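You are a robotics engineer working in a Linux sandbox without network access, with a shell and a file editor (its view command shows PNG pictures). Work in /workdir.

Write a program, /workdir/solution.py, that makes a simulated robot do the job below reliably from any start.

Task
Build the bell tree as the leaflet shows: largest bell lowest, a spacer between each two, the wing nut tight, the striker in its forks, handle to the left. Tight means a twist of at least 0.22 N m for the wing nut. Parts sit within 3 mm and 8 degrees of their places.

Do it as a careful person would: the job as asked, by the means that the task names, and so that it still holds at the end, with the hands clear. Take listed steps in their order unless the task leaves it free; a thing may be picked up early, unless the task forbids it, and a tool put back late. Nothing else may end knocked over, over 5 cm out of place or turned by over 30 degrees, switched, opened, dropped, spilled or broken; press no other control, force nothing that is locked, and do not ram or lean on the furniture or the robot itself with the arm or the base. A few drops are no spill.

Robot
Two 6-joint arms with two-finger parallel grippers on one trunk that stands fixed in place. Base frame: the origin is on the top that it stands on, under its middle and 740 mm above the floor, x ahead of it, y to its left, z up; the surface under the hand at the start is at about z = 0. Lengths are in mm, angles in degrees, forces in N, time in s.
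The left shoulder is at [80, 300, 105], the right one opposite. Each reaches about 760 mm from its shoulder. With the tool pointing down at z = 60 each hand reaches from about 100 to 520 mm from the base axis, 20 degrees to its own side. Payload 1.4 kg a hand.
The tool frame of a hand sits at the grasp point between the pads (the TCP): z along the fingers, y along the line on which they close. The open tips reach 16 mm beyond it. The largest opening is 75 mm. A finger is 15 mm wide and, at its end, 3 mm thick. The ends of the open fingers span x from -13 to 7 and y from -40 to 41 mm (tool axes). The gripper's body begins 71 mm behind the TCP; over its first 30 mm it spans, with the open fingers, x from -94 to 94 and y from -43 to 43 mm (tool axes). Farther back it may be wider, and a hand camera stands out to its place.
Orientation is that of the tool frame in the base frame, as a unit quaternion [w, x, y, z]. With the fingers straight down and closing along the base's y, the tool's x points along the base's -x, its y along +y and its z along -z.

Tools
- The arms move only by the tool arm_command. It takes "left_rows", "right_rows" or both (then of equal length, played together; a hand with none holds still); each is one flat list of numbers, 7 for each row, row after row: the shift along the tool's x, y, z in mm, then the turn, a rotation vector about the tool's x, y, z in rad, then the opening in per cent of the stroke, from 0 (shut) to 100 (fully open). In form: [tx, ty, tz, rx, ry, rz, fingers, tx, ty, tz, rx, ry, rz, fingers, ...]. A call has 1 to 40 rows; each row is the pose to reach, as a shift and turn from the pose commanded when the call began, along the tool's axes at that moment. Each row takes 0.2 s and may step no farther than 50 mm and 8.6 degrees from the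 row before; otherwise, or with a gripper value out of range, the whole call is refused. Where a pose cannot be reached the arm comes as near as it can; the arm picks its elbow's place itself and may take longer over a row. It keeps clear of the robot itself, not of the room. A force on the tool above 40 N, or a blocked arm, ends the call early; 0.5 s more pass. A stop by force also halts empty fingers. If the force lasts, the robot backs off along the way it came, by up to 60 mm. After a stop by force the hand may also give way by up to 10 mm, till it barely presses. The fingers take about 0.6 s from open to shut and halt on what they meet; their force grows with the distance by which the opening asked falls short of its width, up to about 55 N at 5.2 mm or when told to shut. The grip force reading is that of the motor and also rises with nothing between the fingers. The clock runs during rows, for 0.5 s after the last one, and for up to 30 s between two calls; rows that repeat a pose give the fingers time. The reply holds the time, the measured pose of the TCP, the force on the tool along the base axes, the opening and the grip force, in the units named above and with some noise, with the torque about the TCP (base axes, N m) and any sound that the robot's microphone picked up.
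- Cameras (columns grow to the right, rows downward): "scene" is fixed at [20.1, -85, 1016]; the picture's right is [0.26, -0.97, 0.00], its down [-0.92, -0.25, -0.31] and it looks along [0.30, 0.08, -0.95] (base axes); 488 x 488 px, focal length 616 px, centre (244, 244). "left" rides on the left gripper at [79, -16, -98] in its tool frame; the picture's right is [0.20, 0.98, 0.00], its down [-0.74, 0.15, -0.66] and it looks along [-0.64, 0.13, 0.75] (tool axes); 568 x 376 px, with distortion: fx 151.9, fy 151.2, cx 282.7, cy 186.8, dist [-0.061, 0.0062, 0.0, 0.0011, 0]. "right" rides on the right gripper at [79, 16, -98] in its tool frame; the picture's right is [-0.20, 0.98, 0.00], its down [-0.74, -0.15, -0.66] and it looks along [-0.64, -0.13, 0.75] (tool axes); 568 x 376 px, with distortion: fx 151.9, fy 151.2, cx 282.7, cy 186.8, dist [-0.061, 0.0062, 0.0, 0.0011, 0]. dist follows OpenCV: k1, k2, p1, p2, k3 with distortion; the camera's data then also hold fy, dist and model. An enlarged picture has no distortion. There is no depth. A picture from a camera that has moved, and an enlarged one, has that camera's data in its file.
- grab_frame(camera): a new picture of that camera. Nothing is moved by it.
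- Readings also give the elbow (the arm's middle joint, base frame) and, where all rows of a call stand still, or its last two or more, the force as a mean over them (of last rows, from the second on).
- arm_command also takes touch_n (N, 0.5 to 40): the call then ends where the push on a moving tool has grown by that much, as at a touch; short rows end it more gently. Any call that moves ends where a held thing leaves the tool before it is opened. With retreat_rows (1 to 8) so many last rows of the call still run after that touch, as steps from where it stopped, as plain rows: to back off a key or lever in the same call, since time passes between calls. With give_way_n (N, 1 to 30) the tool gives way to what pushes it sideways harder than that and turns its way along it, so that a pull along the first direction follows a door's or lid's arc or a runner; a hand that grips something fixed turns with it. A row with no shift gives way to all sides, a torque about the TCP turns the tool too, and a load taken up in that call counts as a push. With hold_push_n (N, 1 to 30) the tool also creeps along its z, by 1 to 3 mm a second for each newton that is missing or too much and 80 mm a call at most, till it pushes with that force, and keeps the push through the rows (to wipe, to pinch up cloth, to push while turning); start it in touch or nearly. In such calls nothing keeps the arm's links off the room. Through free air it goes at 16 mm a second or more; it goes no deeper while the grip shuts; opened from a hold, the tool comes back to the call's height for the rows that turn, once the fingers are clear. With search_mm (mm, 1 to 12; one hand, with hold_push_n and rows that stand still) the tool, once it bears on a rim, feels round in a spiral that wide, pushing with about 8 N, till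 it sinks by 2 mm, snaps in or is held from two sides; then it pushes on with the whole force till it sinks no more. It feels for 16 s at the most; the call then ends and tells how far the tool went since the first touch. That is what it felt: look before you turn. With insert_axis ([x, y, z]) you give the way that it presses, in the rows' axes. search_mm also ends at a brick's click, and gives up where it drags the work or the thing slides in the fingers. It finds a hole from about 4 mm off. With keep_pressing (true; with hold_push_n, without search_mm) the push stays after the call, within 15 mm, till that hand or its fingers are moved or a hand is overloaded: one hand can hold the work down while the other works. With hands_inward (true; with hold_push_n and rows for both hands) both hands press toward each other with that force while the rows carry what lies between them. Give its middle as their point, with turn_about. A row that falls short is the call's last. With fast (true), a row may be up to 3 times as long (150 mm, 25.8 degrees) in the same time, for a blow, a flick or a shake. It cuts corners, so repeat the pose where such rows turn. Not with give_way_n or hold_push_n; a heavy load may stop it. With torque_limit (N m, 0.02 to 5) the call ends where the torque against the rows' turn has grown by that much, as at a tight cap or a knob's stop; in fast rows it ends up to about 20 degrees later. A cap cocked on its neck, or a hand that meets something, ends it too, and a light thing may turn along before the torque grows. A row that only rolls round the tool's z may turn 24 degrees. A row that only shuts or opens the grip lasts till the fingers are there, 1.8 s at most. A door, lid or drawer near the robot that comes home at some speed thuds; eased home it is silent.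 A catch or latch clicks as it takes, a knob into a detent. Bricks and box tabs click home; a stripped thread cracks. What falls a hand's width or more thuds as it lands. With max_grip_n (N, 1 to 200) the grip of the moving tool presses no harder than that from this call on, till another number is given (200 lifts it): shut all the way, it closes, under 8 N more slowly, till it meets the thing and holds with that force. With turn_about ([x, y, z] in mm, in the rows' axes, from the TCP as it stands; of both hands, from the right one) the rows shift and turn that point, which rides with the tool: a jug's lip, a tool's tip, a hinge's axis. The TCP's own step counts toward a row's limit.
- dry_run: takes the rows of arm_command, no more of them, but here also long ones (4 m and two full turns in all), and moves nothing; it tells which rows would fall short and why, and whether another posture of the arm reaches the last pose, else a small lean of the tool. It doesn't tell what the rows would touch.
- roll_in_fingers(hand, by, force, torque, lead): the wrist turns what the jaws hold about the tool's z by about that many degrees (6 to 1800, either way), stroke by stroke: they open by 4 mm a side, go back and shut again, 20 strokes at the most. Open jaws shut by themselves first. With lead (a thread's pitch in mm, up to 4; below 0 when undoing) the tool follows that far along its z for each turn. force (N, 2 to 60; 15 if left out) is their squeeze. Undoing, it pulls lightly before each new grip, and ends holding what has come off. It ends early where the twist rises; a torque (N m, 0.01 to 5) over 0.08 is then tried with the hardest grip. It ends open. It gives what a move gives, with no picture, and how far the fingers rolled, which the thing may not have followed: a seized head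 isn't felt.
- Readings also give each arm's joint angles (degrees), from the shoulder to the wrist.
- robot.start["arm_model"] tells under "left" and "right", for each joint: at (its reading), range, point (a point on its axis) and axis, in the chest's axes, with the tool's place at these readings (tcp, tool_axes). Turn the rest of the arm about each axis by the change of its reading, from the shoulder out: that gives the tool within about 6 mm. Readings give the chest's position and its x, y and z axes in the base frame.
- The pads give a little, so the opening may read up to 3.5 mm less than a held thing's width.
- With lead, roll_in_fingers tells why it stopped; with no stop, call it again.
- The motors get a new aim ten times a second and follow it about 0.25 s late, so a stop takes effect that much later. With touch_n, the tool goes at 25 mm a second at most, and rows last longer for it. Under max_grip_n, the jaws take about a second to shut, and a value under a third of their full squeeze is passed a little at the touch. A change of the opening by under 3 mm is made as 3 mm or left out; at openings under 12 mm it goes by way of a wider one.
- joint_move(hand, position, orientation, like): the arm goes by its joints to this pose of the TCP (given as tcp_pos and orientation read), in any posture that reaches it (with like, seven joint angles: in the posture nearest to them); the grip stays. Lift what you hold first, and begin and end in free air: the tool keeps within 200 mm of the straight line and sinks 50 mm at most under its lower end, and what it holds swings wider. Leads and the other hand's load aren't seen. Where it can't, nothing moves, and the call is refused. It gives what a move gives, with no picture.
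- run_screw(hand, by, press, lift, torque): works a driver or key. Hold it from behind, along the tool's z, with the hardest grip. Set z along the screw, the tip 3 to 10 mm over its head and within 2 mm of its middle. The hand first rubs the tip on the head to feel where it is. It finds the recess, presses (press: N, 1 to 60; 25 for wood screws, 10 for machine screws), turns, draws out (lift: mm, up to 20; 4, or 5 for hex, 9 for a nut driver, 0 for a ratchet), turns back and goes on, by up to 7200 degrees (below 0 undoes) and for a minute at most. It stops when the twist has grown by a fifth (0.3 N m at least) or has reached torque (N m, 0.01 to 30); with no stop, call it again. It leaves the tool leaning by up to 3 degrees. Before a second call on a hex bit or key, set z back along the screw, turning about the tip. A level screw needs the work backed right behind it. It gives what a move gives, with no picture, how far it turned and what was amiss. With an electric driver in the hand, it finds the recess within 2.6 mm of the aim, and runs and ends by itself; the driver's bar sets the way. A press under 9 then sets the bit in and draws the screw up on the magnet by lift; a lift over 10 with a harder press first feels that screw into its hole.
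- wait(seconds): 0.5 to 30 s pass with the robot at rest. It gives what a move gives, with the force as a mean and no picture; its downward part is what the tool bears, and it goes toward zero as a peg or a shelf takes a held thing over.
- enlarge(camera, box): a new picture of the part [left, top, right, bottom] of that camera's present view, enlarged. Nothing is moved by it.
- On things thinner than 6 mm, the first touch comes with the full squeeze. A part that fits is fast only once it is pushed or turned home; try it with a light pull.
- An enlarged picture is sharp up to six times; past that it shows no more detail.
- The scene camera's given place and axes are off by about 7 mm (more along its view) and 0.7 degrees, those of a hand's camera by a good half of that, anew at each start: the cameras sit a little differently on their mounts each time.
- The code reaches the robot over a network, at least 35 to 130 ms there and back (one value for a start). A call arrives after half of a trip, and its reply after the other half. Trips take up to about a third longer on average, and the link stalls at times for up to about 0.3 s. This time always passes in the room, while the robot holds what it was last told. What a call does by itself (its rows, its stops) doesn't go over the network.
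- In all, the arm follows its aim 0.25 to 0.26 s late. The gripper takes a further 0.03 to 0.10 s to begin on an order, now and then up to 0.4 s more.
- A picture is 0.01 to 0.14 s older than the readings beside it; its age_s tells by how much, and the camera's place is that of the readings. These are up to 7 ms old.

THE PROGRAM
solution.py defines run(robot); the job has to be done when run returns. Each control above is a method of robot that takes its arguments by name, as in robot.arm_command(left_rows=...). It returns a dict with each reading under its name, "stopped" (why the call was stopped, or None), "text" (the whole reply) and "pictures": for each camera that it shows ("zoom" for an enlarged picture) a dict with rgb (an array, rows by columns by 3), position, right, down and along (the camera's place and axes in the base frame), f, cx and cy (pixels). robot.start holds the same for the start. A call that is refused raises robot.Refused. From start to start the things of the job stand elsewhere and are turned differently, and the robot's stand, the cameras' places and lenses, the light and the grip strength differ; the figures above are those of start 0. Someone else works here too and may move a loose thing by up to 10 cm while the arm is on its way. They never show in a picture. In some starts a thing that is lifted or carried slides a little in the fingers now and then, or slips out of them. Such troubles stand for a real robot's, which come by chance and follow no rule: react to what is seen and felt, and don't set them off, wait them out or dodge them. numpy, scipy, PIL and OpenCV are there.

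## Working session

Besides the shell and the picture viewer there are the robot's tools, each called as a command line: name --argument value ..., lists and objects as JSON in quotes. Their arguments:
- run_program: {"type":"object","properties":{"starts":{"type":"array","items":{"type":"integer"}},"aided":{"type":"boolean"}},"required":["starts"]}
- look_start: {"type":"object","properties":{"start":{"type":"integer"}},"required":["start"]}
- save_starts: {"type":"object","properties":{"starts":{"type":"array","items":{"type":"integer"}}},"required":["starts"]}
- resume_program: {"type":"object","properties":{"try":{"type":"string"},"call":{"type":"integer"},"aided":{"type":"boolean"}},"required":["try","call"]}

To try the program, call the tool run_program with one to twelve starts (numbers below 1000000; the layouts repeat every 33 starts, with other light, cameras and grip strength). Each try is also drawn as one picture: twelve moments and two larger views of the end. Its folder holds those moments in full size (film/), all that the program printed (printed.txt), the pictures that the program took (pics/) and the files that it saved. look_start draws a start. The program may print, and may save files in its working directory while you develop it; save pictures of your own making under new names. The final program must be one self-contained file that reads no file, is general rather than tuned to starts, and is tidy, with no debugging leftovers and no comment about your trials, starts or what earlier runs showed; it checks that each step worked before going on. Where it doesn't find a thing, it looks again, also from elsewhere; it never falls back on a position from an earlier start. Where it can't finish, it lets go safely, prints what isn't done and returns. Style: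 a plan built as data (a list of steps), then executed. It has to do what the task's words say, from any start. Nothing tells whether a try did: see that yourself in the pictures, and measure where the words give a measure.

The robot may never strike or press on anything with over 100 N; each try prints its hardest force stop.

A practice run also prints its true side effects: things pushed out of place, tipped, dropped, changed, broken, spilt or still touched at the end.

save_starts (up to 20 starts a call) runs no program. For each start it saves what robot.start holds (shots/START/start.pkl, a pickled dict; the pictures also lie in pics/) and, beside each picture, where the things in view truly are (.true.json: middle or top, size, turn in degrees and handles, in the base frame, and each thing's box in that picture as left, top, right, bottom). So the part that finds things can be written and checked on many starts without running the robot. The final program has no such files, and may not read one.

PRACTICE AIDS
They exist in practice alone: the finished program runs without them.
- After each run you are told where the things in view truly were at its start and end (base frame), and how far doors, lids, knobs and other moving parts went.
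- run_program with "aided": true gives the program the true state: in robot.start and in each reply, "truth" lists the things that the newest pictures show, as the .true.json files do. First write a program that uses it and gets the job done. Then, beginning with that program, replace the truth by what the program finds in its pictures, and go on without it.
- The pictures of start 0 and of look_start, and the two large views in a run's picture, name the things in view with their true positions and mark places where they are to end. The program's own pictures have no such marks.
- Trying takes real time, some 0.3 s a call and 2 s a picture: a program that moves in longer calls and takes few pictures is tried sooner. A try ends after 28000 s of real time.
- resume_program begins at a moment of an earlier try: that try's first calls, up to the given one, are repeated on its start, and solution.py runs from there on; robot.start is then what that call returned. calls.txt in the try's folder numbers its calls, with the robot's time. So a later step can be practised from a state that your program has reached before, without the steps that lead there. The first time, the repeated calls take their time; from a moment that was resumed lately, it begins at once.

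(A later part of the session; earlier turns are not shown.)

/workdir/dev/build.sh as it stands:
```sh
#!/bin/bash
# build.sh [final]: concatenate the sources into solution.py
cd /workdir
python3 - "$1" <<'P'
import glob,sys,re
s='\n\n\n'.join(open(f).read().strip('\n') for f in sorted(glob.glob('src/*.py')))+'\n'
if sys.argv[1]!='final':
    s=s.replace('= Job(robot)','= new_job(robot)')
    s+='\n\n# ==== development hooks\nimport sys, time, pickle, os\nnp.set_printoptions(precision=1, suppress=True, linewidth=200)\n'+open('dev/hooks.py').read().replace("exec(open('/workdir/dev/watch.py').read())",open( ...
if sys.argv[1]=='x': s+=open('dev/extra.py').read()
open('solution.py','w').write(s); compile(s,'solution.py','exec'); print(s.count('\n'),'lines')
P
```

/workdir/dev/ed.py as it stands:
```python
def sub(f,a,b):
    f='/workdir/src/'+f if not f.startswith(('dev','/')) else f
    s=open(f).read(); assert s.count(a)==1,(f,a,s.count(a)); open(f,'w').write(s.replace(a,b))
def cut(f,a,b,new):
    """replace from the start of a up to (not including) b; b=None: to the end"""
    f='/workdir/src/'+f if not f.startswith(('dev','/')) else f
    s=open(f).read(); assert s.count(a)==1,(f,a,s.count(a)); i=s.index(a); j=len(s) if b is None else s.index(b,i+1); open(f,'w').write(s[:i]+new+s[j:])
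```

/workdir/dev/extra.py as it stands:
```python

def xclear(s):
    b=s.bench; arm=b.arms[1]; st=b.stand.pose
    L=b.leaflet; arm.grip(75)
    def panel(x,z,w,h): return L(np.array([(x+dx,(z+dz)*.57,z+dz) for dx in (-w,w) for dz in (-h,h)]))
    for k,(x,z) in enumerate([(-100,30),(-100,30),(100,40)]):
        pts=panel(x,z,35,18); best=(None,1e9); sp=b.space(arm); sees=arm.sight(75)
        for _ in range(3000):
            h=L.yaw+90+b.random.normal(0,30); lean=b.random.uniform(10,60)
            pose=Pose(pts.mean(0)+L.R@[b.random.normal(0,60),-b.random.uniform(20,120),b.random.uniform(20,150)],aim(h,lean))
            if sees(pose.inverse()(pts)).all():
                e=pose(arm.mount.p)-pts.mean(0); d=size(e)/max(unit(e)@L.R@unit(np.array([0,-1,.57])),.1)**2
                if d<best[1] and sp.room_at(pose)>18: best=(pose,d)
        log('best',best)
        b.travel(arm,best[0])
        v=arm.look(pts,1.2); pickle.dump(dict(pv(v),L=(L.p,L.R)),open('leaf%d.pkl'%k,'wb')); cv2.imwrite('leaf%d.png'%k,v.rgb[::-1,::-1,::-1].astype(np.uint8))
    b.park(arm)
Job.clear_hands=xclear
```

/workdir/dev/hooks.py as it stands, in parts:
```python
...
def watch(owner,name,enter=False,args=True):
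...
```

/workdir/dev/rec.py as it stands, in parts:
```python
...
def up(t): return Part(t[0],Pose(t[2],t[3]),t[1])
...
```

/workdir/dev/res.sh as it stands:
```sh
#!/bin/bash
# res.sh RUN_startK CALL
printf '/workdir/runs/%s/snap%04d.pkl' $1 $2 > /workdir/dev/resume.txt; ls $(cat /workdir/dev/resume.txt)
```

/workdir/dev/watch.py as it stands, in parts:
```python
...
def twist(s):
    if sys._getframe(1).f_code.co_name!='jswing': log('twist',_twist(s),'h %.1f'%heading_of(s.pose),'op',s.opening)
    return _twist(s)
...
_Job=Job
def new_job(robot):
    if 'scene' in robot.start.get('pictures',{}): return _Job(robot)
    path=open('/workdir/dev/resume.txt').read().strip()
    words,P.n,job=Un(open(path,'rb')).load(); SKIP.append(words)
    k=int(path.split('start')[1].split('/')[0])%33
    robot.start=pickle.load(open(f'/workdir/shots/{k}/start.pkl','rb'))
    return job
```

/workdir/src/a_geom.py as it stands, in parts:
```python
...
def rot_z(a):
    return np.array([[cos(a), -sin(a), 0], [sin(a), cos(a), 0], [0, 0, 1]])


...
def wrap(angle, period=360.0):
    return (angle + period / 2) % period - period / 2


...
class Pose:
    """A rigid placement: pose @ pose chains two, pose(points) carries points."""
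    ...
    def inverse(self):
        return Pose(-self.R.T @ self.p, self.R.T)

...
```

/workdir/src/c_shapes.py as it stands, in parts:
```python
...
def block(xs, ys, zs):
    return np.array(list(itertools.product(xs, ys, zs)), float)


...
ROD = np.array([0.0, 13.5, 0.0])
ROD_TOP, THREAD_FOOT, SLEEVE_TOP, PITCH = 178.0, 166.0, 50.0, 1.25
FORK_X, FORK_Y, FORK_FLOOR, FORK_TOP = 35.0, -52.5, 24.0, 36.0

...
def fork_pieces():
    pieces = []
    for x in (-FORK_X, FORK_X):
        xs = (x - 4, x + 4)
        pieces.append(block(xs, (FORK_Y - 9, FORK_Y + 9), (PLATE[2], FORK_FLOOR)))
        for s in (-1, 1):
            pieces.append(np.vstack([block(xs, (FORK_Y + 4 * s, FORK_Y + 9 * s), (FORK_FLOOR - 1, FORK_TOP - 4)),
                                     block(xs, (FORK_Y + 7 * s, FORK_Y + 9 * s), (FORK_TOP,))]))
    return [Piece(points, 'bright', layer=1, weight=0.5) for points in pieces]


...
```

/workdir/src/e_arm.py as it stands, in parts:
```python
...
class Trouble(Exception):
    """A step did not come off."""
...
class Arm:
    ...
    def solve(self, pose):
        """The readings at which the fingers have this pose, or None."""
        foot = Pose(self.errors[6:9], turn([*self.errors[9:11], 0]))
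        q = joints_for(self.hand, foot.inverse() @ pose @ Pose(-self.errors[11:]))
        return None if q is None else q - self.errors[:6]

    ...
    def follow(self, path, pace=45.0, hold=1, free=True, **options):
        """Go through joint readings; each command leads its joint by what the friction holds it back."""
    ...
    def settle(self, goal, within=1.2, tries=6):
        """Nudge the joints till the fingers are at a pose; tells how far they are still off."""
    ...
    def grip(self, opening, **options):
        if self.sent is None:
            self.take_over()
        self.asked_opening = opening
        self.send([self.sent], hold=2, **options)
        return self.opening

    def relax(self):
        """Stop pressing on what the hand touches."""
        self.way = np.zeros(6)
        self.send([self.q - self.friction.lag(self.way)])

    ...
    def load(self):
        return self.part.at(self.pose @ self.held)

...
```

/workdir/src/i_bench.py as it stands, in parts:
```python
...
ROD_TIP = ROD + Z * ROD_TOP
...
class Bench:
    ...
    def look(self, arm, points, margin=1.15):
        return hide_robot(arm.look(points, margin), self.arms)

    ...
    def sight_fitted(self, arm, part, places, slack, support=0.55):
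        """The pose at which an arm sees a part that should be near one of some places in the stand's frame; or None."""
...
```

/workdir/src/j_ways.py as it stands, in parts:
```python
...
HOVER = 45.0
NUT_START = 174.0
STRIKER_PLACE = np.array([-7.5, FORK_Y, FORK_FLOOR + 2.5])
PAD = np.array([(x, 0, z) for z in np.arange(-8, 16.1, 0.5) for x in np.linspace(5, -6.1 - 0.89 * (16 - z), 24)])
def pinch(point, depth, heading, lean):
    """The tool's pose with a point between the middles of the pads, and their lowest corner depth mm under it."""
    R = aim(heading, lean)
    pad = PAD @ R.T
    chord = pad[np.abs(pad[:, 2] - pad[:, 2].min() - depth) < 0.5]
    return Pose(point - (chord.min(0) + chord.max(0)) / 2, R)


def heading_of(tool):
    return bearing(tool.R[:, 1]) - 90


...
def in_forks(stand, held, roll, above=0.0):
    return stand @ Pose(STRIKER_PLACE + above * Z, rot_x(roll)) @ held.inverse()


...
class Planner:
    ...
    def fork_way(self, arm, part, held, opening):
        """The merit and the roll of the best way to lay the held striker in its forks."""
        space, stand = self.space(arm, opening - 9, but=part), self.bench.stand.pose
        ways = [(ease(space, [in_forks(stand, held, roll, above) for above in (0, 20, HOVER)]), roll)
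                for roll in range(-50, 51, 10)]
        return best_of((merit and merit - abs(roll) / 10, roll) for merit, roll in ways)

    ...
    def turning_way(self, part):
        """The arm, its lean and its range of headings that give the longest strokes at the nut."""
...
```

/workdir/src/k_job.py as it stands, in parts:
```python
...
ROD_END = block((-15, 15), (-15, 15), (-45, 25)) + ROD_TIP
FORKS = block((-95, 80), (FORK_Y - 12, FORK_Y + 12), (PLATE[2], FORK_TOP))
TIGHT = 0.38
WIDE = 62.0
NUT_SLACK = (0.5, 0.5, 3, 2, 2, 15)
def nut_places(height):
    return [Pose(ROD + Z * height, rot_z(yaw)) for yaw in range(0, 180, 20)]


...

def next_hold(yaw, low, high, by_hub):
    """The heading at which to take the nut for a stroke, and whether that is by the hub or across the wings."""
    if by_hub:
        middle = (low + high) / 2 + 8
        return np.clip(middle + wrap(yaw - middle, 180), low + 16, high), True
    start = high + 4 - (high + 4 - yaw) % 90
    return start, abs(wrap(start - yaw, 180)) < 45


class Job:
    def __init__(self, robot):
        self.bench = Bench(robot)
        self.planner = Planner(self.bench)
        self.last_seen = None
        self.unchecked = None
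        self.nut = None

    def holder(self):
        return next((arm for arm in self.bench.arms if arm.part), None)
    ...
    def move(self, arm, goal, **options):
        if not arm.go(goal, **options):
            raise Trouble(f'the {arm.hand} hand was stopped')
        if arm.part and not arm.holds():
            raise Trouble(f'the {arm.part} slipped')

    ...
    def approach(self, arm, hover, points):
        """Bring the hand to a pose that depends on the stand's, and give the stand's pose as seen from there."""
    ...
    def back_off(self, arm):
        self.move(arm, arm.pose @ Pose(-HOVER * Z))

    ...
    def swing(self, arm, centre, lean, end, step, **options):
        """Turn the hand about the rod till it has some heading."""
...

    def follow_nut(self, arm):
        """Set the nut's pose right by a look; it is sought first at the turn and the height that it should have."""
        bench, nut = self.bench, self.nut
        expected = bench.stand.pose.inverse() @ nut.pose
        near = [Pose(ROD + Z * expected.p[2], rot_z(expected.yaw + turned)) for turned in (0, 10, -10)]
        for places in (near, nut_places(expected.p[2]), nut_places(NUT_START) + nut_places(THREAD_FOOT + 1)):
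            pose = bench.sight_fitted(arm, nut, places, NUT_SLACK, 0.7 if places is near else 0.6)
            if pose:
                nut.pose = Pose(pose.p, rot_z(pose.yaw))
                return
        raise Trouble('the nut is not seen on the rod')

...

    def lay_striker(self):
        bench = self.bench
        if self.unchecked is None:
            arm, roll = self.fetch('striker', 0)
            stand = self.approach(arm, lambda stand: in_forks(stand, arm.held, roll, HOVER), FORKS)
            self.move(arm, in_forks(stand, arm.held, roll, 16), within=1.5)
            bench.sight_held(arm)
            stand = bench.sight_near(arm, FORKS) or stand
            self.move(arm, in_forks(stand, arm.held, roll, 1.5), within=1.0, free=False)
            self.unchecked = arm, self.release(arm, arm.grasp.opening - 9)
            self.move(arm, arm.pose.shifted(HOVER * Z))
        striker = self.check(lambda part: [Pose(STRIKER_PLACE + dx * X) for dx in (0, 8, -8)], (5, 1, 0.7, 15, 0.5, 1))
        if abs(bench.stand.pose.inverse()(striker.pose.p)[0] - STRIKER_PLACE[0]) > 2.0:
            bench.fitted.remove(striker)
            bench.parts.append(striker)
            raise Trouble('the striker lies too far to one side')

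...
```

View /tmp/rect2.png

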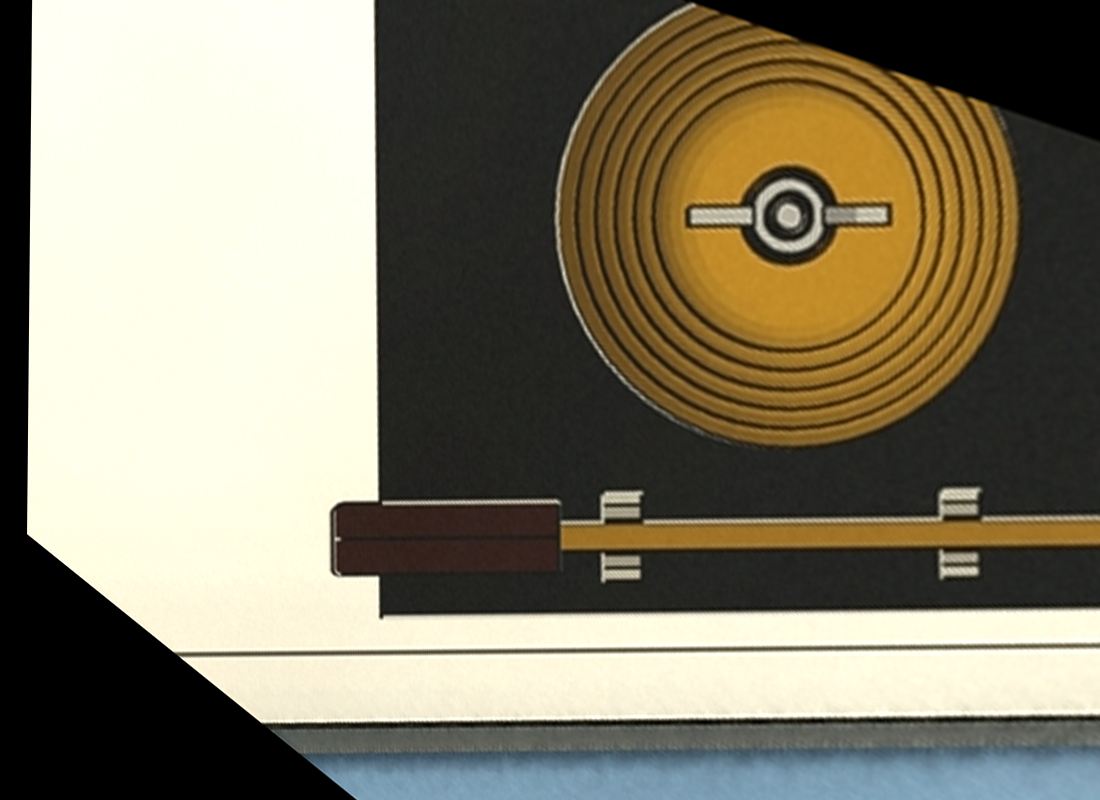

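View /tmp/rect0.png

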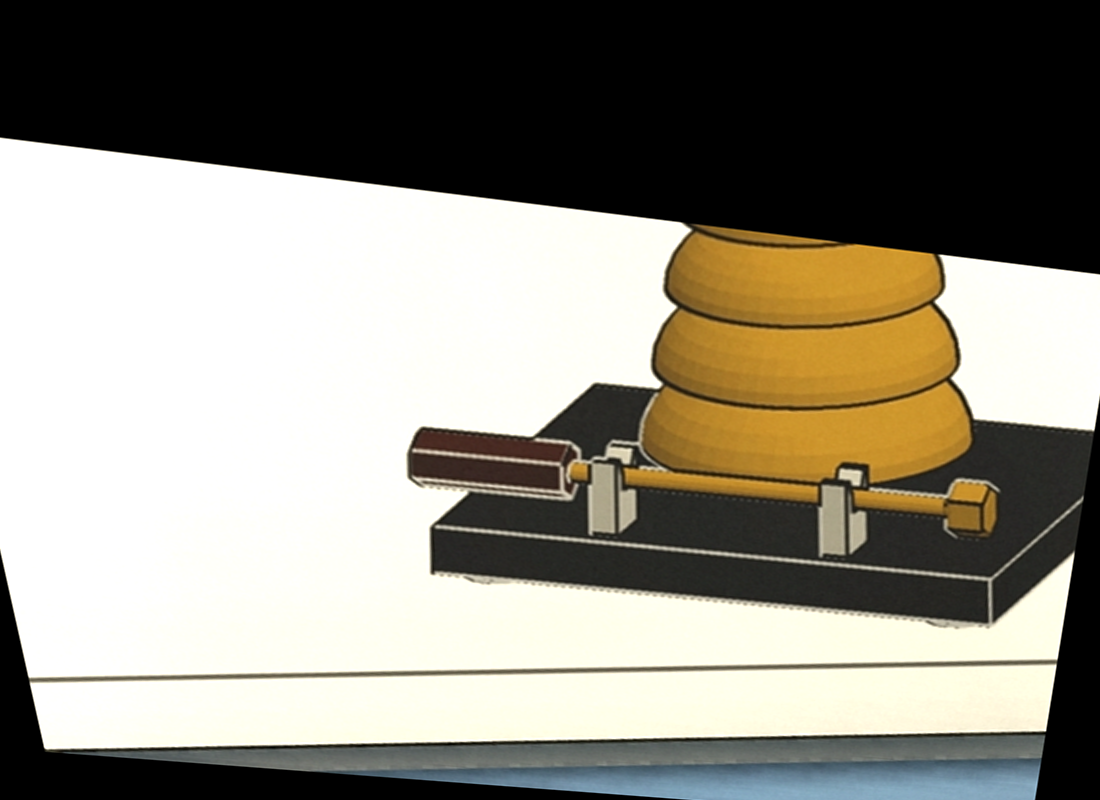

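```bash
cd /workdir && nproc && free -g | head -2 && cat dev/tplan.out | cut -c1-260; grep -n "swing\|twist\|pull_tight" runs/031_start14/log.txt | sed -n '1,200p' | cut -c1-150 | awk 'NR<14 || (NR>66 && NR<110)'
```

```text
2
               total        used        free      shared  buff/cache   available
Mem:               3           0           3           0           0           3
0 96:r50 spa:l40d6 88:l35 spa:l30 80:r35 spa:l30 72:l35 spa:l30 64:r35 spa:FAIL 56:r35 nut[l34>150,0]:l45a100 turn:r50/120 str:r20x-76r-10 21s
1 96:r50 spa:l40d6 88:l35 spa:l30 80:r35 spa:l30 72:l30 spa:r30 64:r50 spa[l0>300,-90]:r30 56:r30 nut[l-40>329,-119]:r45a100 turn:r45/108 str:r20x-76r0 29s
2 96:r50 spa:l40d6 88:l35 spa:r40 80:r40 spa:l30 72:l35 spa:l30 64:r35 spa:l30 56:l30 nut:l35a60 turn:l50/112 str[l5>150,-30]:l5x62r10 24s
3 96:r50 spa:r40d6 88:r35 spa:r30 80:r50 spa:r15 72:r30 spa? 64:r50 spa? 56:r30 nut:r45a100 turn:r45/112 str:r5x62r0 16s
4 96:r50 spa:r40d6 88:r35 spa:r30 80:r50 spa:r30 72:r30 spa:r30 64:r55 spa? 56:r50 nut[l42>240,-29]:r45a100 turn:r45/112 str[r35>450,-420]:r5x62r0 19s
5 96:r50 spa:r40d6 88:r35 spa:r30 80:r50 spa:r30 72:r30 spa:r30 64[drag80]:r50 spa:r30 56:r45 nut:r45a100 turn:r50/120 str:r35x-76r0 22s
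6 96:r50 spa:l40d6 88:l35 spa:l30 80:r35 spa:r40 72:l30 spa:l30 64:r30 spa:l30 56:r30 nut:l45a100 turn:l50/120 str:l35x-58r0 26s
7 96:r50 spa:r40d6 88:l50 spa:r25 80:r50 spa? 72:l50 spa? 64:r50 spa? 56:r30 nut:r35a80 turn:r45/112 str[r5>390,-360]:r20x-76r0 18s
8 96:r50 spa:r40d6 88:l45 spa:r30 80:r50 spa:r30 72:l45 spa:l45 64:r50 spa? 56:r30 nut:r45a100 turn:r45/112 str[r5>390,-330]:r20x-76r0 22s
9 96:r50 spa:l40d6 88:l35 spa:l30 80:r35 spa:l30 72:l35 spa:r45 64:r35 spa:l30 56:r35 nut:l45a100 turn:l50/120 str:l35x-76r0 21s
10 96:r50 spa:r40d6 88:r50 spa:r30 80:r50 spa:r30 72:r35 spa:r30 64:r50 spa? 56:r35 nut:r40a80 turn:r50/104 str:r5x62r0 21s
11 96:r50 spa:l40d6 88:l35 spa:l30 80:r30 spa:l30 72:l30 spa:l30 64:r30 spa:l30 56:r30 nut:l45a100 turn:l50/120 str:l35x-76r0 24s
12 96:r50 spa:l40d6 88:l35 spa:l30 80:r35 spa:l30 72:l35 spa:l30 64:r30 spa[l-30>120,60]:l30 56:r30 nut:l45a100 turn:l50/120 str:r20x-76r0 27s
13 96:r50 spa:l40d6 88:l35 spa:l30 80:r35 spa:l30 72:l30 spa:l30 64:r35 spa:FAIL 56:r35 nut[l0>360,180]:l45a100 turn:l50/120 str:l35x-76r0 24s
14 96:r50 spa:r40d6 88:l45 spa:r30 80:r50 spa:r30 72:l45 spa:r35 64:r50 spa:r30 56:r30 nut:r35a80 turn:r50/120 str:r35x-58r0 22s
15 96:r50 spa:r40d6 88:l50 spa:r30 80:r50 spa:r30 72:l50 spa:r30 64:r50 spa:r30 56:r30 nut[l15>239,-29]:r30a60 turn:r45/112 str:r5x62r0 23s
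16 96:r50 spa:l40d6 88:l35 spa:l30 80:r35 spa:l30 72:l35 spa:r45 64:r35 spa[l-15>210,0]:l30 56:r35 nut:l45a100 turn:l50/120 str:l35x-76r0 23s
17 96:r50 spa:l40d6 88:l35 spa:l30 80:r35 spa:l30 72:l30 spa:l25 64:r30 spa:l30 56:r30 nut:r45a100 turn:l50/120 str:r5x62r0 23s
18 96:r50 spa:r40d6 88:l45 spa:l40 80:r50 spa:r30 72:l45 spa:r35 64:r45 spa:r30 56:r30 nut:l45a60 turn:r45/112 str:r20x-76r0 23s
19 96:r50 spa:r45 88:l35 spa:l15d6 80:r50 spa:l30 72:l35 spa:l30 64:r50 spa:l30 56:l35 nut:l35a60 turn:l45/104 str[l5>150,-30]:l5x-58r0 21s
20 96:r50 spa:l40d6 88:l35 spa:l30 80:r40 spa[l-15>330,420]:l30 72:l30 spa:FAIL 64:r40 spa? 56:l30 nut:l35a80 turn:l45/112 str[l5>180,0]:l5x62r0 23s
21 96:r50 spa:r40d6 88:r35 spa:r30 80:r50 spa:r30 72:r35 spa:r30 64:r50 spa[l45>179,0]:r30 56:r50 nut[l-40>269,-59]:r45a100 turn:r50/120 str[r5>360,-420]:r20x-76r0 31s
22 96:r50 spa:l40d6 88:l35 spa:l30 80:r30 spa:l30 72:l35 spa:r40 64:r30 spa? 56:r30 nut:l45a100 turn:l50/120 str:r20x-76r0 27s
23 96:r50 spa:l40d6 88:l35 spa:l30 80:r35 spa:l30 72:l35 spa:l30 64:r35 spa[l-15>390,300]:l30 56:r35 nut:l45a100 turn:l50/120 str:r35x62r0 24s
24 96:r50 spa:l40d6 88:l35 spa:l30 80:r30 spa:l30 72:l35 spa:l30 64:r30 spa:l30 56:r30 nut:l45a100 turn:l50/120 str:l35x-76r0 26s
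25 96:r50 spa:l40d6 88:l35 spa:l30 80:r35 spa:l30 72:l35 spa[l0>150,30]:l30 64:r35 spa? 56:r35 nut[l-32>179,0]:l40a80 turn:r50/120 str:r20x-76r0 26s
26 96:r50 spa:r40d6 88:r35 spa:r30 80:r50 spa:r30 72:r30 spa:r30 64[drag80]:r50 spa:r25 56:r50 nut:r45a100 turn:r50/120 str:r20x-76r10 22s
27 96:r50 spa:r40d6 88:r35 spa:r30 80:r50 spa:r25 72:r30 spa:r30 64:r50 spa:r30 56:r45 nut[r34>329,-119]:r45a100 turn:r45/112 str[r5>330,-90]:r20x-76r0 24s
28 96:r50 spa:l40d6 88:l35 spa:l30 80:r35 spa:l30 72:l30 spa[l0>300,-60]:l30 64:r50 spa? 56:r30 nut:r40a80 turn:r45/100 str:r20x-76r0 28s
29 96:r50 spa:l40d6 88:l45 spa:r30 80:r50 spa:l40 72:l45 spa:r40 64:r50 spa:l40 56:r35 nut:r40a80 turn:r50/120 str[r5>390,-360]:r20x-76r0 23s
30 96:l50 spa:l40d6 88:l35 spa:l30 80:r35 spa:r40 72:l35 spa:l30 64:r35 spa:l15 56:r35 nut[l0>390,300]:l45a80 turn:r50/119 str:r20x-76r0 24s
31 96:r50 spa:r40d6 88:r50 spa:r30 80:r50 spa:r30 72:r30 spa:r30 64[drag80]:r50 spa:r30 56:r45 nut[r-32>329,-120]:r35a80 turn:r50/120 str:r35x-76r0 21s
32 96:r50 spa:l40d6 88:l40 spa:l35 80:r35 spa:l35 72:l40 spa:l35 64:r30 spa:l35 56:r30 nut:l45a80 turn:l50/112 str:r20x-76r0 28s
8:658 745s swing to 7 at 8 True Mz 0.01 op 62.10 F [-0.9 -2.1 -2. ] nut <[ 389.6 -115.2  172.2] y-173 t0>
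12:662 748s swing to 8 at 7 True Mz 0.05 op 62.10 F [-0.9 -3.3 -3.6] nut <[ 387.1 -111.   172. ] y-172 t0>
13:664 750s twist -0.04 h 7.2 op 15.80
14:665 753s swing to -10 at -10 True Mz 0.09 op 15.80 F [-1.4 -2.6  0.9] nut <[ 387.1 -111.   172. ] y-172 t0>
15:668 760s swing to 81 at 80 True Mz -0.05 op 62.10 F [-3.1  0.7 -1.6] nut <[ 387.1 -111.   172. ] y171 t0>
19:672 762s swing to 81 at 82 True Mz -0.05 op 62.10 F [-3.5  1.  -1.8] nut <[ 390.7 -115.3  172.4] y171 t0>
20:673 764s twist -0.05 h 82.0 op 40.90
21:674 771s swing to -10 at -9 True Mz 0.05 op 40.90 F [-3.3 -1.6  0. ] nut <[ 390.7 -115.3  172.4] y171 t0>
22:677 778s swing to 81 at 81 True Mz -0.04 op 61.90 F [-3.1  0.5 -3. ] nut <[ 390.7 -115.3  172. ] y81 t0>
26:681 780s swing to 78 at 78 True Mz 0.07 op 61.90 F [ 3.8 -1.2  1. ] nut <[ 390.3 -115.9  171.8] y78 t0>
27:682 782s twist 0.06 h 78.1 op 15.80
28:683 789s swing to -10 at -9 True Mz 0.12 op 15.80 F [-2.9 -2.4 -0.6] nut <[ 390.3 -115.9  171.8] y78 t0>
29:686 796s swing to 81 at 81 True Mz -0.01 op 62.40 F [-3.3  1.4 -2. ] nut <[ 390.3 -115.9  171.5] y-9 t0>
125:808 1043s twist 0.09 h 77.3 op 15.80
126:809 1050s swing to -10 at -9 True Mz 0.08 op 15.80 F [-2.9 -2.2  0.2] nut <[ 390.5 -116.1  167.4] y-102 t0>
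127:812 1057s swing to 81 at 81 True Mz -0.02 op 62.20 F [-3.5  0.1 -1.6] nut <[ 390.5 -116.1  167.1] y171 t0>
131:816 1059s swing to 85 at 85 True Mz -0.04 op 62.20 F [-2.8  0.1 -2.2] nut <[ 390.5 -115.4  167.1] y175 t0>
132:817 1061s twist -0.05 h 85.4 op 40.90
133:818 1069s swing to -10 at -9 True Mz 0.07 op 40.90 F [-2.8 -1.7  0.5] nut <[ 390.5 -115.4  167.1] y175 t0>
134:821 1076s swing to 80 at 80 True Mz -0.06 op 61.90 F [-2.6  0.2 -2.2] nut <[ 390.5 -115.4  166.8] y80 t0>
138:825 1078s swing to 78 at 78 True Mz 0.05 op 61.90 F [ 3.1 -0.7  2. ] nut <[ 390.4 -115.7  167. ] y78 t0>
139:826 1080s twist 0.08 h 77.6 op 15.80
140:827 1087s swing to -10 at -9 True Mz 0.08 op 15.80 F [-2.2 -2.4  0.3] nut <[ 390.4 -115.7  167. ] y78 t0>
141:830 1094s swing to 81 at 82 True Mz -0.01 op 62.50 F [-4.1  0.5 -1.9] nut <[ 390.4 -115.7  166.7] y-9 t0>
145:834 1097s swing to 85 at 85 True Mz -0.03 op 62.50 F [-2.9  0.4 -2. ] nut <[ 390.5 -115.4  166.6] y-5 t0>
146:835 1098s twist -0.09 h 85.1 op 40.90
147:836 1107s swing to -10 at -9 True Mz 0.11 op 40.90 F [-2.7 -1.6 -0.4] nut <[ 390.5 -115.4  166.6] y-5 t0>
148:839 1113s swing to 81 at 81 True Mz -0.01 op 61.90 F [-4.2  1.  -2.2] nut <[ 390.5 -115.4  166.2] y-99 t0>
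152:843 1116s swing to 78 at 78 True Mz 0.03 op 61.90 F [2.6 0.1 1.8] nut <[ 390.4 -116.1  166.5] y-102 t0>
153:844 1118s twist 0.06 h 77.6 op 15.80
154:845 1125s swing to -10 at -9 True Mz 0.09 op 15.80 F [-3.  -2.3 -0.8] nut <[ 390.4 -116.1  166.5] y-102 t0>
155:848 1131s swing to 81 at 81 True Mz -0.06 op 62.10 F [-2.8  1.3 -1.6] nut <[ 390.4 -116.1  166.2] y171 t0>
159:852 1134s swing to 85 at 85 True Mz -0.03 op 62.10 F [-3.4  1.3 -1.9] nut <[ 390.5 -115.9  165.9] y175 t0>
160:853 1136s twist -0.04 h 85.8 op 40.90
161:854 1144s swing to -10 at -9 True Mz 0.10 op 40.90 F [-3.4 -3.  -0.1] nut <[ 390.5 -115.9  165.9] y175 t0>
162:857 1151s swing to 80 at 80 True Mz -0.05 op 61.90 F [-4.1  0.9 -2.6] nut <[ 390.5 -115.9  165.6] y80 t0>
168:864 1156s swing to 65 at 65 True Mz 0.04 op 61.90 F [ 3.1 -0.8  1. ] nut <[ 390.2 -115.1  166. ] y65 t0>
169:865 1158s twist 0.03 h 64.8 op 15.10
170:866 1164s swing to -10 at -9 True Mz 0.11 op 14.80 F [-3.2 -2.6  0.6] nut <[ 390.2 -115.1  166. ] y65 t0>
171:869 1171s swing to 82 at 82 True Mz -0.03 op 61.80 F [-3.5  1.1 -1.3] nut <[ 390.2 -115.1  165.7] y-8 t0>
175:873 1177s swing to 10 at 10 True Mz 0.06 op 61.80 F [-2.2 -3.  -2.5] nut <[ 390.9 -115.3  165.2] y10 t0>
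176:876 1180s twist 0.01 h 10.2 op 15.80
177:877 1183s swing to -10 at -9 True Mz 0.12 op 15.80 F [-1.7 -1.6 -0.4] nut <[ 390.9 -115.3  165.2] y10 t0>
178:880 1190s swing to 80 at 80 True Mz -0.01 op 62.20 F [-3.7  0.9 -2.1] nut <[ 390.9 -115.3  165.1] y-10 t0>
182:884 1193s swing to 81 at 81 True Mz -0.03 op 62.20 F [-3.2  0.9 -1.9] nut <[ 390.4 -116.1  165.1] y-9 t0>
183:885 1194s twist -0.04 h 81.5 op 40.90
184:886 1202s swing to -10 at -8 True Mz 0.15 op 40.90 F [-3.3 -1.7 -1. ] nut <[ 390.4 -116.1  165.1] y-9 t0>
185:889 1208s swing to 81 at 81 True Mz -0.04 op 61.90 F [-3.8  1.  -2.1] nut <[ 390.4 -116.1  164.8] y-99 t0>
189:893 1211s swing to 74 at 74 True Mz 0.03 op 61.90 F [2.8 0.2 1.9] nut <[ 390.4 -115.4  165. ] y-106 t0>
190:894 1213s twist 0.02 h 73.8 op 15.80
192:895 1220s swing to -10 at 31 False Mz -0.14 op 14.80 F [0.4 0.1 0.6] nut <[ 390.4 -115.4  165. ] y-106 t0>
193:895 1220s > pull_tight right [ 390.4 -115.4  173. ] 50 0.02
194:897 1222s  twist 0.24 h 30.5 op 14.80
195:898 1223s  twist 0.22 h 28.3 op 14.80
196:899 1225s  twist 0.24 h 26.4 op 14.80
197:900 1226s  twist 0.27 h 24.2 op 14.80
```

```bash
cd /workdir && grep -n "swing\|twist\|pull_tight\|STOP" runs/031_start14/log.txt | awk 'NR>105' | cut -c1-140 | head -90
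```

```text
193:895 1220s > pull_tight right [ 390.4 -115.4  173. ] 50 0.02
194:897 1222s  twist 0.24 h 30.5 op 14.80
195:898 1223s  twist 0.22 h 28.3 op 14.80
196:899 1225s  twist 0.24 h 26.4 op 14.80
197:900 1226s  twist 0.27 h 24.2 op 14.80
198:901 1228s  twist 0.31 h 22.4 op 14.80
199:902 1229s  twist 0.29 h 20.4 op 14.80
200:903 1230s  twist 0.29 h 18.3 op 14.80
201:904 1232s  twist 0.27 h 16.2 op 14.80
202:905 1233s  twist 0.36 h 14.5 op 14.80
203:905 1233s pull_tight -> False  
204:908 1237s swing to 14 at 15 True Mz -0.01 op 62.50 F [0.  1.3 0.9] nut <[ 390.4 -115.4  164.8] y-166 t0>
210:915 1241s swing to 35 at 34 True Mz -0.05 op 62.50 F [-2.7 -0.6 -0.2] nut <[ 388.1 -113.5  165.6] y35 t0>
211:917 1244s twist -0.07 h 35.1 op 15.80
212:918 1245s STOP stopped in row 4 (right hand): the torque grew by the amount asked; the commanded pose is 
213:918 1245s swing to -10 at 33 False Mz -0.28 op 15.80 F [0.3 1.6 0.4] nut <[ 388.1 -113.5  165.6] y35 t0>
214:918 1245s > pull_tight right [ 388.1 -113.5  173.6] 50 -0.07
215:920 1248s  twist 0.19 h 31.8 op 15.80
216:921 1249s  twist 0.24 h 29.8 op 15.80
217:922 1250s  twist 0.26 h 28.0 op 15.80
218:923 1252s  twist 0.18 h 25.5 op 15.60
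219:924 1253s  twist 0.20 h 23.4 op 15.40
220:925 1254s  twist 0.15 h 21.4 op 15.40
221:926 1256s  twist 0.14 h 19.3 op 15.30
222:927 1257s  twist 0.05 h 17.1 op 15.10
223:928 1259s  twist 0.13 h 15.2 op 14.80
224:928 1259s pull_tight -> False  
225:931 1262s swing to 15 at 15 True Mz 0.06 op 62.20 F [0.9 0.9 0.9] nut <[ 388.1 -113.5  165.6] y15 t0>
231:938 1268s swing to 34 at 34 True Mz -0.05 op 62.20 F [-1.2  0.3  1.2] nut <[ 387.7 -112.7  165.6] y34 t0>
232:939 1270s twist -0.09 h 34.0 op 15.80
233:940 1271s STOP stopped in row 4 (right hand): the torque grew by the amount asked; the commanded pose is 
234:940 1271s swing to -10 at 31 False Mz -0.30 op 15.80 F [-0.9  2.1 -0.2] nut <[ 387.7 -112.7  165.6] y34 t0>
235:940 1271s > pull_tight right [ 387.7 -112.7  173.6] 50 -0.09
236:942 1273s  twist 0.23 h 30.3 op 15.80
237:943 1275s  twist 0.23 h 28.2 op 15.80
238:944 1276s  twist 0.18 h 25.9 op 15.60
239:945 1277s  twist 0.17 h 24.2 op 15.60
240:946 1279s  twist 0.15 h 21.8 op 15.40
241:947 1280s  twist 0.13 h 20.0 op 15.30
242:948 1282s  twist 0.08 h 17.7 op 15.10
243:949 1283s  twist 0.03 h 15.8 op 15.00
244:950 1284s  twist 0.16 h 13.7 op 14.80
245:950 1284s pull_tight -> False  
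246:953 1288s swing to 14 at 14 True Mz 0.04 op 61.80 F [2.  1.  1.8] nut <[ 387.7 -112.7  165.6] y14 t0>
252:960 1294s swing to 33 at 33 True Mz -0.05 op 61.80 F [1.5 2.2 1.6] nut <[ 388.6 -113.1  165.8] y33 t0>
253:961 1295s twist -0.05 h 33.6 op 15.80
254:962 1297s STOP stopped in row 4 (right hand): the torque grew by the amount asked; the commanded pose is 
255:962 1297s swing to -10 at 31 False Mz -0.30 op 15.80 F [-0.4  1.6 -0.2] nut <[ 388.6 -113.1  165.8] y33 t0>
256:962 1297s > pull_tight right [ 388.6 -113.1  173.8] 50 -0.05
257:964 1299s  twist 0.27 h 30.0 op 15.80
258:965 1300s  twist 0.21 h 28.1 op 15.80
259:966 1302s  twist 0.14 h 25.9 op 15.60
260:967 1303s  twist 0.23 h 23.6 op 15.60
261:968 1304s  twist 0.17 h 21.5 op 15.40
262:969 1306s  twist 0.14 h 19.8 op 15.30
263:970 1307s  twist 0.06 h 17.2 op 15.10
264:971 1309s  twist 0.07 h 15.1 op 15.00
265:972 1310s  twist 0.13 h 13.2 op 14.80
266:972 1310s pull_tight -> False  
267:975 1314s swing to 13 at 13 True Mz 0.01 op 61.60 F [ 0.1  0.4 -1.2] nut <[ 388.6 -113.1  165.7] y13 t0>
273:982 1319s swing to 33 at 33 True Mz -0.06 op 61.60 F [2.3 1.9 1.9] nut <[ 389.1 -113.5  165.1] y33 t0>
274:983 1321s twist -0.08 h 33.7 op 15.80
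275:984 1322s STOP stopped in row 4 (right hand): the torque grew by the amount asked; the commanded pose is 
276:984 1322s swing to -10 at 30 False Mz -0.28 op 15.80 F [-0.3  2.1 -0.9] nut <[ 389.1 -113.5  165.1] y33 t0>
277:984 1322s > pull_tight right [ 389.1 -113.5  173.1] 50 -0.08
278:986 1324s  twist 0.25 h 29.1 op 15.80
279:987 1326s  twist 0.23 h 27.2 op 15.80
280:988 1327s  twist 0.21 h 25.3 op 15.60
281:989 1328s  twist 0.16 h 23.3 op 15.40
282:990 1330s  twist 0.15 h 20.8 op 15.40
283:991 1331s  twist 0.11 h 18.9 op 15.30
284:992 1333s  twist 0.05 h 16.8 op 15.10
285:993 1334s  twist 0.08 h 14.6 op 15.00
286:994 1335s  twist 0.15 h 13.0 op 14.80
287:994 1335s pull_tight -> False  
288:997 1339s swing to 12 at 13 True Mz 0.07 op 61.60 F [ 1.1 -0.5  0.3] nut <[ 389.1 -113.5  165. ] y12 t0>
294:1004 1345s swing to 34 at 34 True Mz -0.07 op 61.60 F [-0.1  0.7  2. ] nut <[ 387.3 -112.5  165.5] y34 t0>
295:1005 1346s twist -0.09 h 34.2 op 15.80
296:1006 1348s STOP stopped in row 5 (right hand): the torque grew by the amount asked; the commanded pose is 
297:1006 1348s swing to -10 at 30 False Mz -0.32 op 15.80 F [-2.   1.8  1. ] nut <[ 387.3 -112.5  165.5] y34 t0>
298:1006 1348s > pull_tight right [ 387.3 -112.5  173.5] 50 -0.09
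299:1008 1350s  twist 0.20 h 28.5 op 15.80
300:1009 1352s  twist 0.23 h 26.3 op 15.80
301:1010 1353s  twist 0.14 h 24.5 op 15.60
302:1011 1354s  twist 0.11 h 22.4 op 15.40
303:1012 1356s  twist 0.14 h 20.2 op 15.30
304:1013 1357s  twist 0.08 h 18.0 op 15.10
305:1014 1359s  twist 0.04 h 15.9 op 15.00
306:1015 1360s  twist 0.20 h 14.1 op 14.80
307:1016 1361s  twist 0.32 h 12.4 op 14.80
```

```bash
cd /workdir && python3 - <<'E'
import json,glob
for k in (0,1,14):
    for f in sorted(glob.glob(f'shots/{k}/**/*.true.json',recursive=True))[:3]:
        d=json.load(open(f))
        for t in (d if isinstance(d,list) else d.get('things',[])):
            if 'striker' in t['name']: print(k,f,t); break
E
ls runs/031_start14 | grep -v "^d\|^near\|^refit\|^rec" ; tail -5 runs/031_start14/printed.txt; cat dev/ed.py
```

```text
0 shots/0/pics/000_left.true.json {'name': 'striker', 'centre': [160.0, -180.0, 7.0], 'size': [175.0, 15.0, 17.0], 'yaw': -106.0, 'tilt': 30, 'foot_top_z': [-4.0, 18.0]}
0 shots/0/pics/000_right.true.json {'name': 'striker', 'centre': [160.0, -180.0, 7.0], 'size': [175.0, 15.0, 17.0], 'yaw': -106.0, 'tilt': 30, 'foot_top_z': [-4.0, 18.0]}
0 shots/0/pics/000_scene.true.json {'name': 'striker', 'centre': [160.0, -180.0, 7.0], 'size': [175.0, 15.0, 17.0], 'yaw': -106.0, 'tilt': 30, 'foot_top_z': [-4.0, 18.0], 'box': [285, 353, 386, 419]}
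1 shots/1/pics/000_left.true.json {'name': 'striker', 'centre': [237.0, -257.0, 7.0], 'size': [175.0, 15.0, 17.0], 'yaw': -92.0, 'tilt': 30, 'foot_top_z': [-4.0, 18.0]}
1 shots/1/pics/000_right.true.json {'name': 'striker', 'centre': [237.0, -257.0, 7.0], 'size': [175.0, 15.0, 17.0], 'yaw': -92.0, 'tilt': 30, 'foot_top_z': [-4.0, 18.0]}
1 shots/1/pics/000_scene.true.json {'name': 'striker', 'centre': [237.0, -257.0, 7.0], 'size': [175.0, 15.0, 17.0], 'yaw': -92.0, 'tilt': 30, 'foot_top_z': [-4.0, 18.0], 'box': [302, 351, 337, 409]}
14 shots/14/pics/000_left.true.json {'name': 'striker', 'centre': [329.0, -389.0, 7.0], 'size': [175.0, 15.0, 17.0], 'yaw': -8.0, 'tilt': 30, 'foot_top_z': [-4.0, 18.0]}
14 shots/14/pics/000_right.true.json {'name': 'striker', 'centre': [329.0, -389.0, 7.0], 'size': [175.0, 15.0, 17.0], 'yaw': -8.0, 'tilt': 30, 'foot_top_z': [-4.0, 18.0], 'box': [136, -3, 230, 162]}
14 shots/14/pics/000_scene.true.json {'name': 'striker', 'centre': [329.0, -389.0, 7.0], 'size': [175.0, 15.0, 17.0], 'yaw': -8.0, 'tilt': 30, 'foot_top_z': [-4.0, 18.0], 'box': [307, 271, 352, 344]}
calls.txt
film
film.png
log.txt
pics
printed.txt
snap0648.pkl
snap1019.pkl
snap1100.pkl
solution.py
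The bell tree is built.
def sub(f,a,b):
    f='/workdir/src/'+f if not f.startswith(('dev','/')) else f
    s=open(f).read(); assert s.count(a)==1,(f,a,s.count(a)); open(f,'w').write(s.replace(a,b))
def cut(f,a,b,new):
    """replace from the start of a up to (not including) b; b=None: to the end"""
    f='/workdir/src/'+f if not f.startswith(('dev','/')) else f
    s=open(f).read(); assert s.count(a)==1,(f,a,s.count(a)); i=s.index(a); j=len(s) if b is None else s.index(b,i+1); open(f,'w').write(s[:i]+new+s[j:])
```

```bash
cd /workdir
python3 - <<'E'
import sys; sys.path.insert(0,'dev')
from ed import *
sub('c_shapes.py',"35.0, -52.5, 24.0, 36.0","35.0, -52.5, 29.0, 36.0")
sub('c_shapes.py',"""block(xs, (FORK_Y + 4 * s, FORK_Y + 9 * s), (FORK_FLOOR - 1, FORK_TOP - 4)),""","""block(xs, (FORK_Y + 3.2 * s, FORK_Y + 9 * s), (FORK_FLOOR - 1, FORK_TOP - 3)),""")
sub('j_ways.py',"FORK_FLOOR + 2.5]","FORK_FLOOR + 3]")
sub('j_ways.py','''        """The merit and the roll of the best way to lay the held striker in its forks."""''','''        """The merit and the roll of the best way to lay the held striker in its forks, if it can be with an edge up."""''')
sub('j_ways.py',"merit and merit - abs(roll) / 10, roll)","merit and merit - 15 * (abs(roll) != 30), roll)")
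cut('k_job.py','def next_hold','class Job','''def next_hold(yaw, high):
    """The highest heading at which the hand can take the nut, and its turn from the wings' direction."""
    return max((high + 4 - (high + 4 - yaw - turned) % 180, turned) for turned in NUT_HOLDS)


''')
sub('k_job.py','TIGHT = 0.38\n','TIGHT = 0.3  # N m beyond the twist of the running nut\nNUT_HOLDS = {22.5: 15.0, 90.0: 41.0, 157.5: 15.0}  # the widths across flats of the hub and across the wings\n')
sub('k_job.py','''        self.nut = None
''','''        self.nut = None
        self.running_twists = [0.1]
''')
cut('k_job.py','    def follow_nut','    def lay_striker','''    def follow_nut(self, arm, trust=0):
        """Set the nut's pose right by a look. The turn that it should have is kept if the look is within trust of it."""
        bench, nut = self.bench, self.nut
        expected = bench.stand.pose.inverse() @ nut.pose
        near = [Pose(ROD + Z * expected.p[2], rot_z(expected.yaw + turned)) for turned in (0, 10, -10)]
        for places in (near, nut_places(expected.p[2]), nut_places(NUT_START) + nut_places(THREAD_FOOT + 1)):
            pose = bench.sight_fitted(arm, nut, places, NUT_SLACK, 0.6)
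            if pose:
                yaw = nut.pose.yaw if abs(wrap(pose.yaw - nut.pose.yaw, 180)) < trust else pose.yaw
                nut.pose = Pose(pose.p, rot_z(yaw))
                return
        raise Trouble('the nut is not seen on the rod')

    def tighten_nut(self):
        bench, nut, way = self.bench, self.nut, self.planner.turning_way(self.nut)
        if way is None:
            raise Trouble('no hand has room to turn the nut')
        arm, lean, low, high = way
        arm.asked_opening, seated = WIDE, False
        self.approach(arm, lambda stand: pinch(stand(ROD_TIP), 5, high - 10, lean) @ Pose(-HOVER * Z), ROD_END)
        self.follow_nut(arm)
        self.move(arm, pinch(nut.pose(8 * Z), 5, high - 10, lean))
        for stroke in range(60):
            self.swing(arm, nut.pose(8 * Z), lean, next_hold(nut.pose.yaw, high)[0], 7)
            self.follow_nut(arm, 18 * bool(stroke))
            (start, turned), centre = next_hold(nut.pose.yaw, high), nut.pose(8 * Z)
            self.swing(arm, centre, lean, start, 7)
            arm.settle(pinch(centre, 5, start, lean), 1.8, 2)
            if abs(arm.grip(0) - NUT_HOLDS[turned]) > 2.5:
                raise Trouble('the fingers missed the nut')
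            seated = seated or not self.swing(arm, centre, lean, low, 3, free=False, torque_limit=0.2)
            self.running_twists += [] if seated else [arm.twist()]
            tight = seated and self.pull_tight(arm, centre, lean, low) and abs(arm.opening - NUT_HOLDS[turned]) < 2.5
            heading = heading_of(arm.pose)
            nut.pose = Pose(nut.pose.p + Z * PITCH * wrap(heading - start) / 360, rot_z(heading - turned))
            arm.relax()
            arm.grip(WIDE)
            if tight:
                self.back_off(arm)
                return
        raise Trouble('the nut does not come tight')

    def pull_tight(self, arm, centre, lean, low):
        """Turn on by small steps, down to some heading at most; tells whether the twist has come."""
        twists = [0.0]
        for heading in np.arange(low + wrap(heading_of(arm.pose) - low) - 3, low - 2, -3):
            arm.follow([arm.solve(pinch(centre, 5, heading, lean))], hold=2, free=False)
            twists.append(arm.twist() - np.median(self.running_twists))
            if min(twists[-2:]) > TIGHT - 0.04 and twists[-1] > TIGHT or twists[-1] > 1.5 * TIGHT:
                return True
        return False

''')
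sub('k_job.py',"in_forks(stand, arm.held, roll, 1.5), within=1.0","in_forks(stand, arm.held, roll, 1.0), within=1.0")
E
dev/build.sh && dev/res.sh 030_start14 648 && (nohup sh -c 'python3 dev/tplan.py $(seq 0 32)' > dev/tplan.out 2>&1 &)
```

```text
2381 lines
/workdir/runs/030_start14/snap0648.pkl
```

resume_program --try "030_start14" --call 648

```text
start 14: the program crashed; ended at 757 s after 17 calls; force stops 0; side effects: bt nut is still touched; picture: runs/034_start14/film.png
truly, at the start (base frame, mm): bell tree stand middle [392.0, -124.0, 89.0], turned 23.0 degrees; cup bell middle [605.0, -189.0, 18.0], turned -46.0 degrees; spacer middle [223.0, -196.0, 5.0], turned -9.0 degrees; cup bell middle [211.0, 131.0, 17.0], turned -36.0 degrees; spacer middle [216.0, -47.0, 5.0], turned -69.0 degrees; cup bell middle [584.0, -367.0, 16.0], turned -44.0 degrees; spacer middle [197.0, -117.0, 5.0], turned -24.0 degrees; cup bell middle [370.0, 95.0, 15.0], turned -23.0 degrees; spacer middle [79.0, -56.0, 5.0], turned 121.0 degrees; cup bell middle [662.0, -318.0, 14.0], turned -45.0 degrees; spacer middle [122.0, 96.0, 5.0], turned -49.0 degrees; cup bell middle [486.0, -264.0, 13.0], turned -47.0 degrees; striker middle [329.0, -389.0, 7.0], turned -8.0 degrees; wing nut middle [247.0, -19.0, 11.0], turned -52.0 degrees; leaflet middle [664.0, -12.0, 133.0], turned -44.0 degrees
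truly, at the end (base frame, mm): bell tree stand middle [392.0, -124.0, 89.0], turned 23.0 degrees; cup bell middle [387.0, -112.0, 44.0], turned -46.0 degrees; cup bell middle [387.0, -112.0, 65.0], turned -102.0 degrees; cup bell middle [387.0, -112.0, 87.0], turned -34.0 degrees; cup bell middle [387.0, -111.0, 109.0], turned -58.0 degrees; cup bell middle [387.0, -112.0, 131.0], turned -66.0 degrees; cup bell middle [387.0, -112.0, 153.0], turned -37.0 degrees; striker middle [329.0, -389.0, 7.0], turned -8.0 degrees; wing nut middle [387.0, -112.0, 183.0], turned 135.0 degrees; leaflet middle [664.0, -12.0, 133.0], turned -44.0 degrees
Traceback (most recent call last):
  File "solution.py", line 2379, in run
    try: _run(P)
         ~~~~^^^
  File "solution.py", line 2216, in run
    reason = carry_out(job, step, troubles)
  File "solution.py", line 2362, in carry_out
    r=_carry(job,step,troubles)
  File "solution.py", line 2203, in carry_out
    step.action(*step.arguments)
    ~~~~~~~~~~~^^^^^^^^^^^^^^^^^
  File "solution.py", line 2113, in tighten_nut
    self.running_twists += [] if seated else [arm.twist()]
    ^^^^^^^^^^^^^^^^^^^
AttributeError: 'Job' object has no attribute 'running_twists'
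```

```bash
cd /workdir && python3 - <<'E'
import sys; sys.path.insert(0,'dev')
from ed import *
sub('dev/watch.py',"""    return job
""","""    fresh=_Job(robot)
    for old,new in ((job,fresh),(job.bench,fresh.bench),(job.planner,fresh.planner),*zip(job.bench.arms,fresh.bench.arms)):
        for key,v in vars(new).items(): vars(old).setdefault(key,v)
    return job
""")
E
dev/build.sh
```

```text
2384 lines
```

resume_program --try "030_start14" --call 648

```text
start 14: the program ran to its end; ended at 1703 s after 501 calls; force stops 0; side effects: none; picture: runs/035_start14/film.png
truly, at the start (base frame, mm): bell tree stand middle [392.0, -124.0, 89.0], turned 23.0 degrees; cup bell middle [605.0, -189.0, 18.0], turned -46.0 degrees; spacer middle [223.0, -196.0, 5.0], turned -9.0 degrees; cup bell middle [211.0, 131.0, 17.0], turned -36.0 degrees; spacer middle [216.0, -47.0, 5.0], turned -69.0 degrees; cup bell middle [584.0, -367.0, 16.0], turned -44.0 degrees; spacer middle [197.0, -117.0, 5.0], turned -24.0 degrees; cup bell middle [370.0, 95.0, 15.0], turned -23.0 degrees; spacer middle [79.0, -56.0, 5.0], turned 121.0 degrees; cup bell middle [662.0, -318.0, 14.0], turned -45.0 degrees; spacer middle [122.0, 96.0, 5.0], turned -49.0 degrees; cup bell middle [486.0, -264.0, 13.0], turned -47.0 degrees; striker middle [329.0, -389.0, 7.0], turned -8.0 degrees; wing nut middle [247.0, -19.0, 11.0], turned -52.0 degrees; leaflet middle [664.0, -12.0, 133.0], turned -44.0 degrees
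truly, at the end (base frame, mm): bell tree stand middle [392.0, -124.0, 89.0], turned 23.0 degrees; cup bell middle [387.0, -111.0, 43.0], turned -46.0 degrees; cup bell middle [387.0, -112.0, 65.0], turned -103.0 degrees; cup bell middle [387.0, -112.0, 87.0], turned -37.0 degrees; cup bell middle [387.0, -112.0, 109.0], turned -62.0 degrees; cup bell middle [387.0, -112.0, 131.0], turned -70.0 degrees; cup bell middle [387.0, -112.0, 153.0], turned -43.0 degrees; striker middle [410.0, -171.0, 37.0], turned 28.0 degrees; wing nut middle [387.0, -112.0, 176.0], turned 179.0 degrees; leaflet middle [664.0, -12.0, 133.0], turned -44.0 degrees
Stopped: the striker is not found. Not done: lay the striker in its forks; take the hands away.
```

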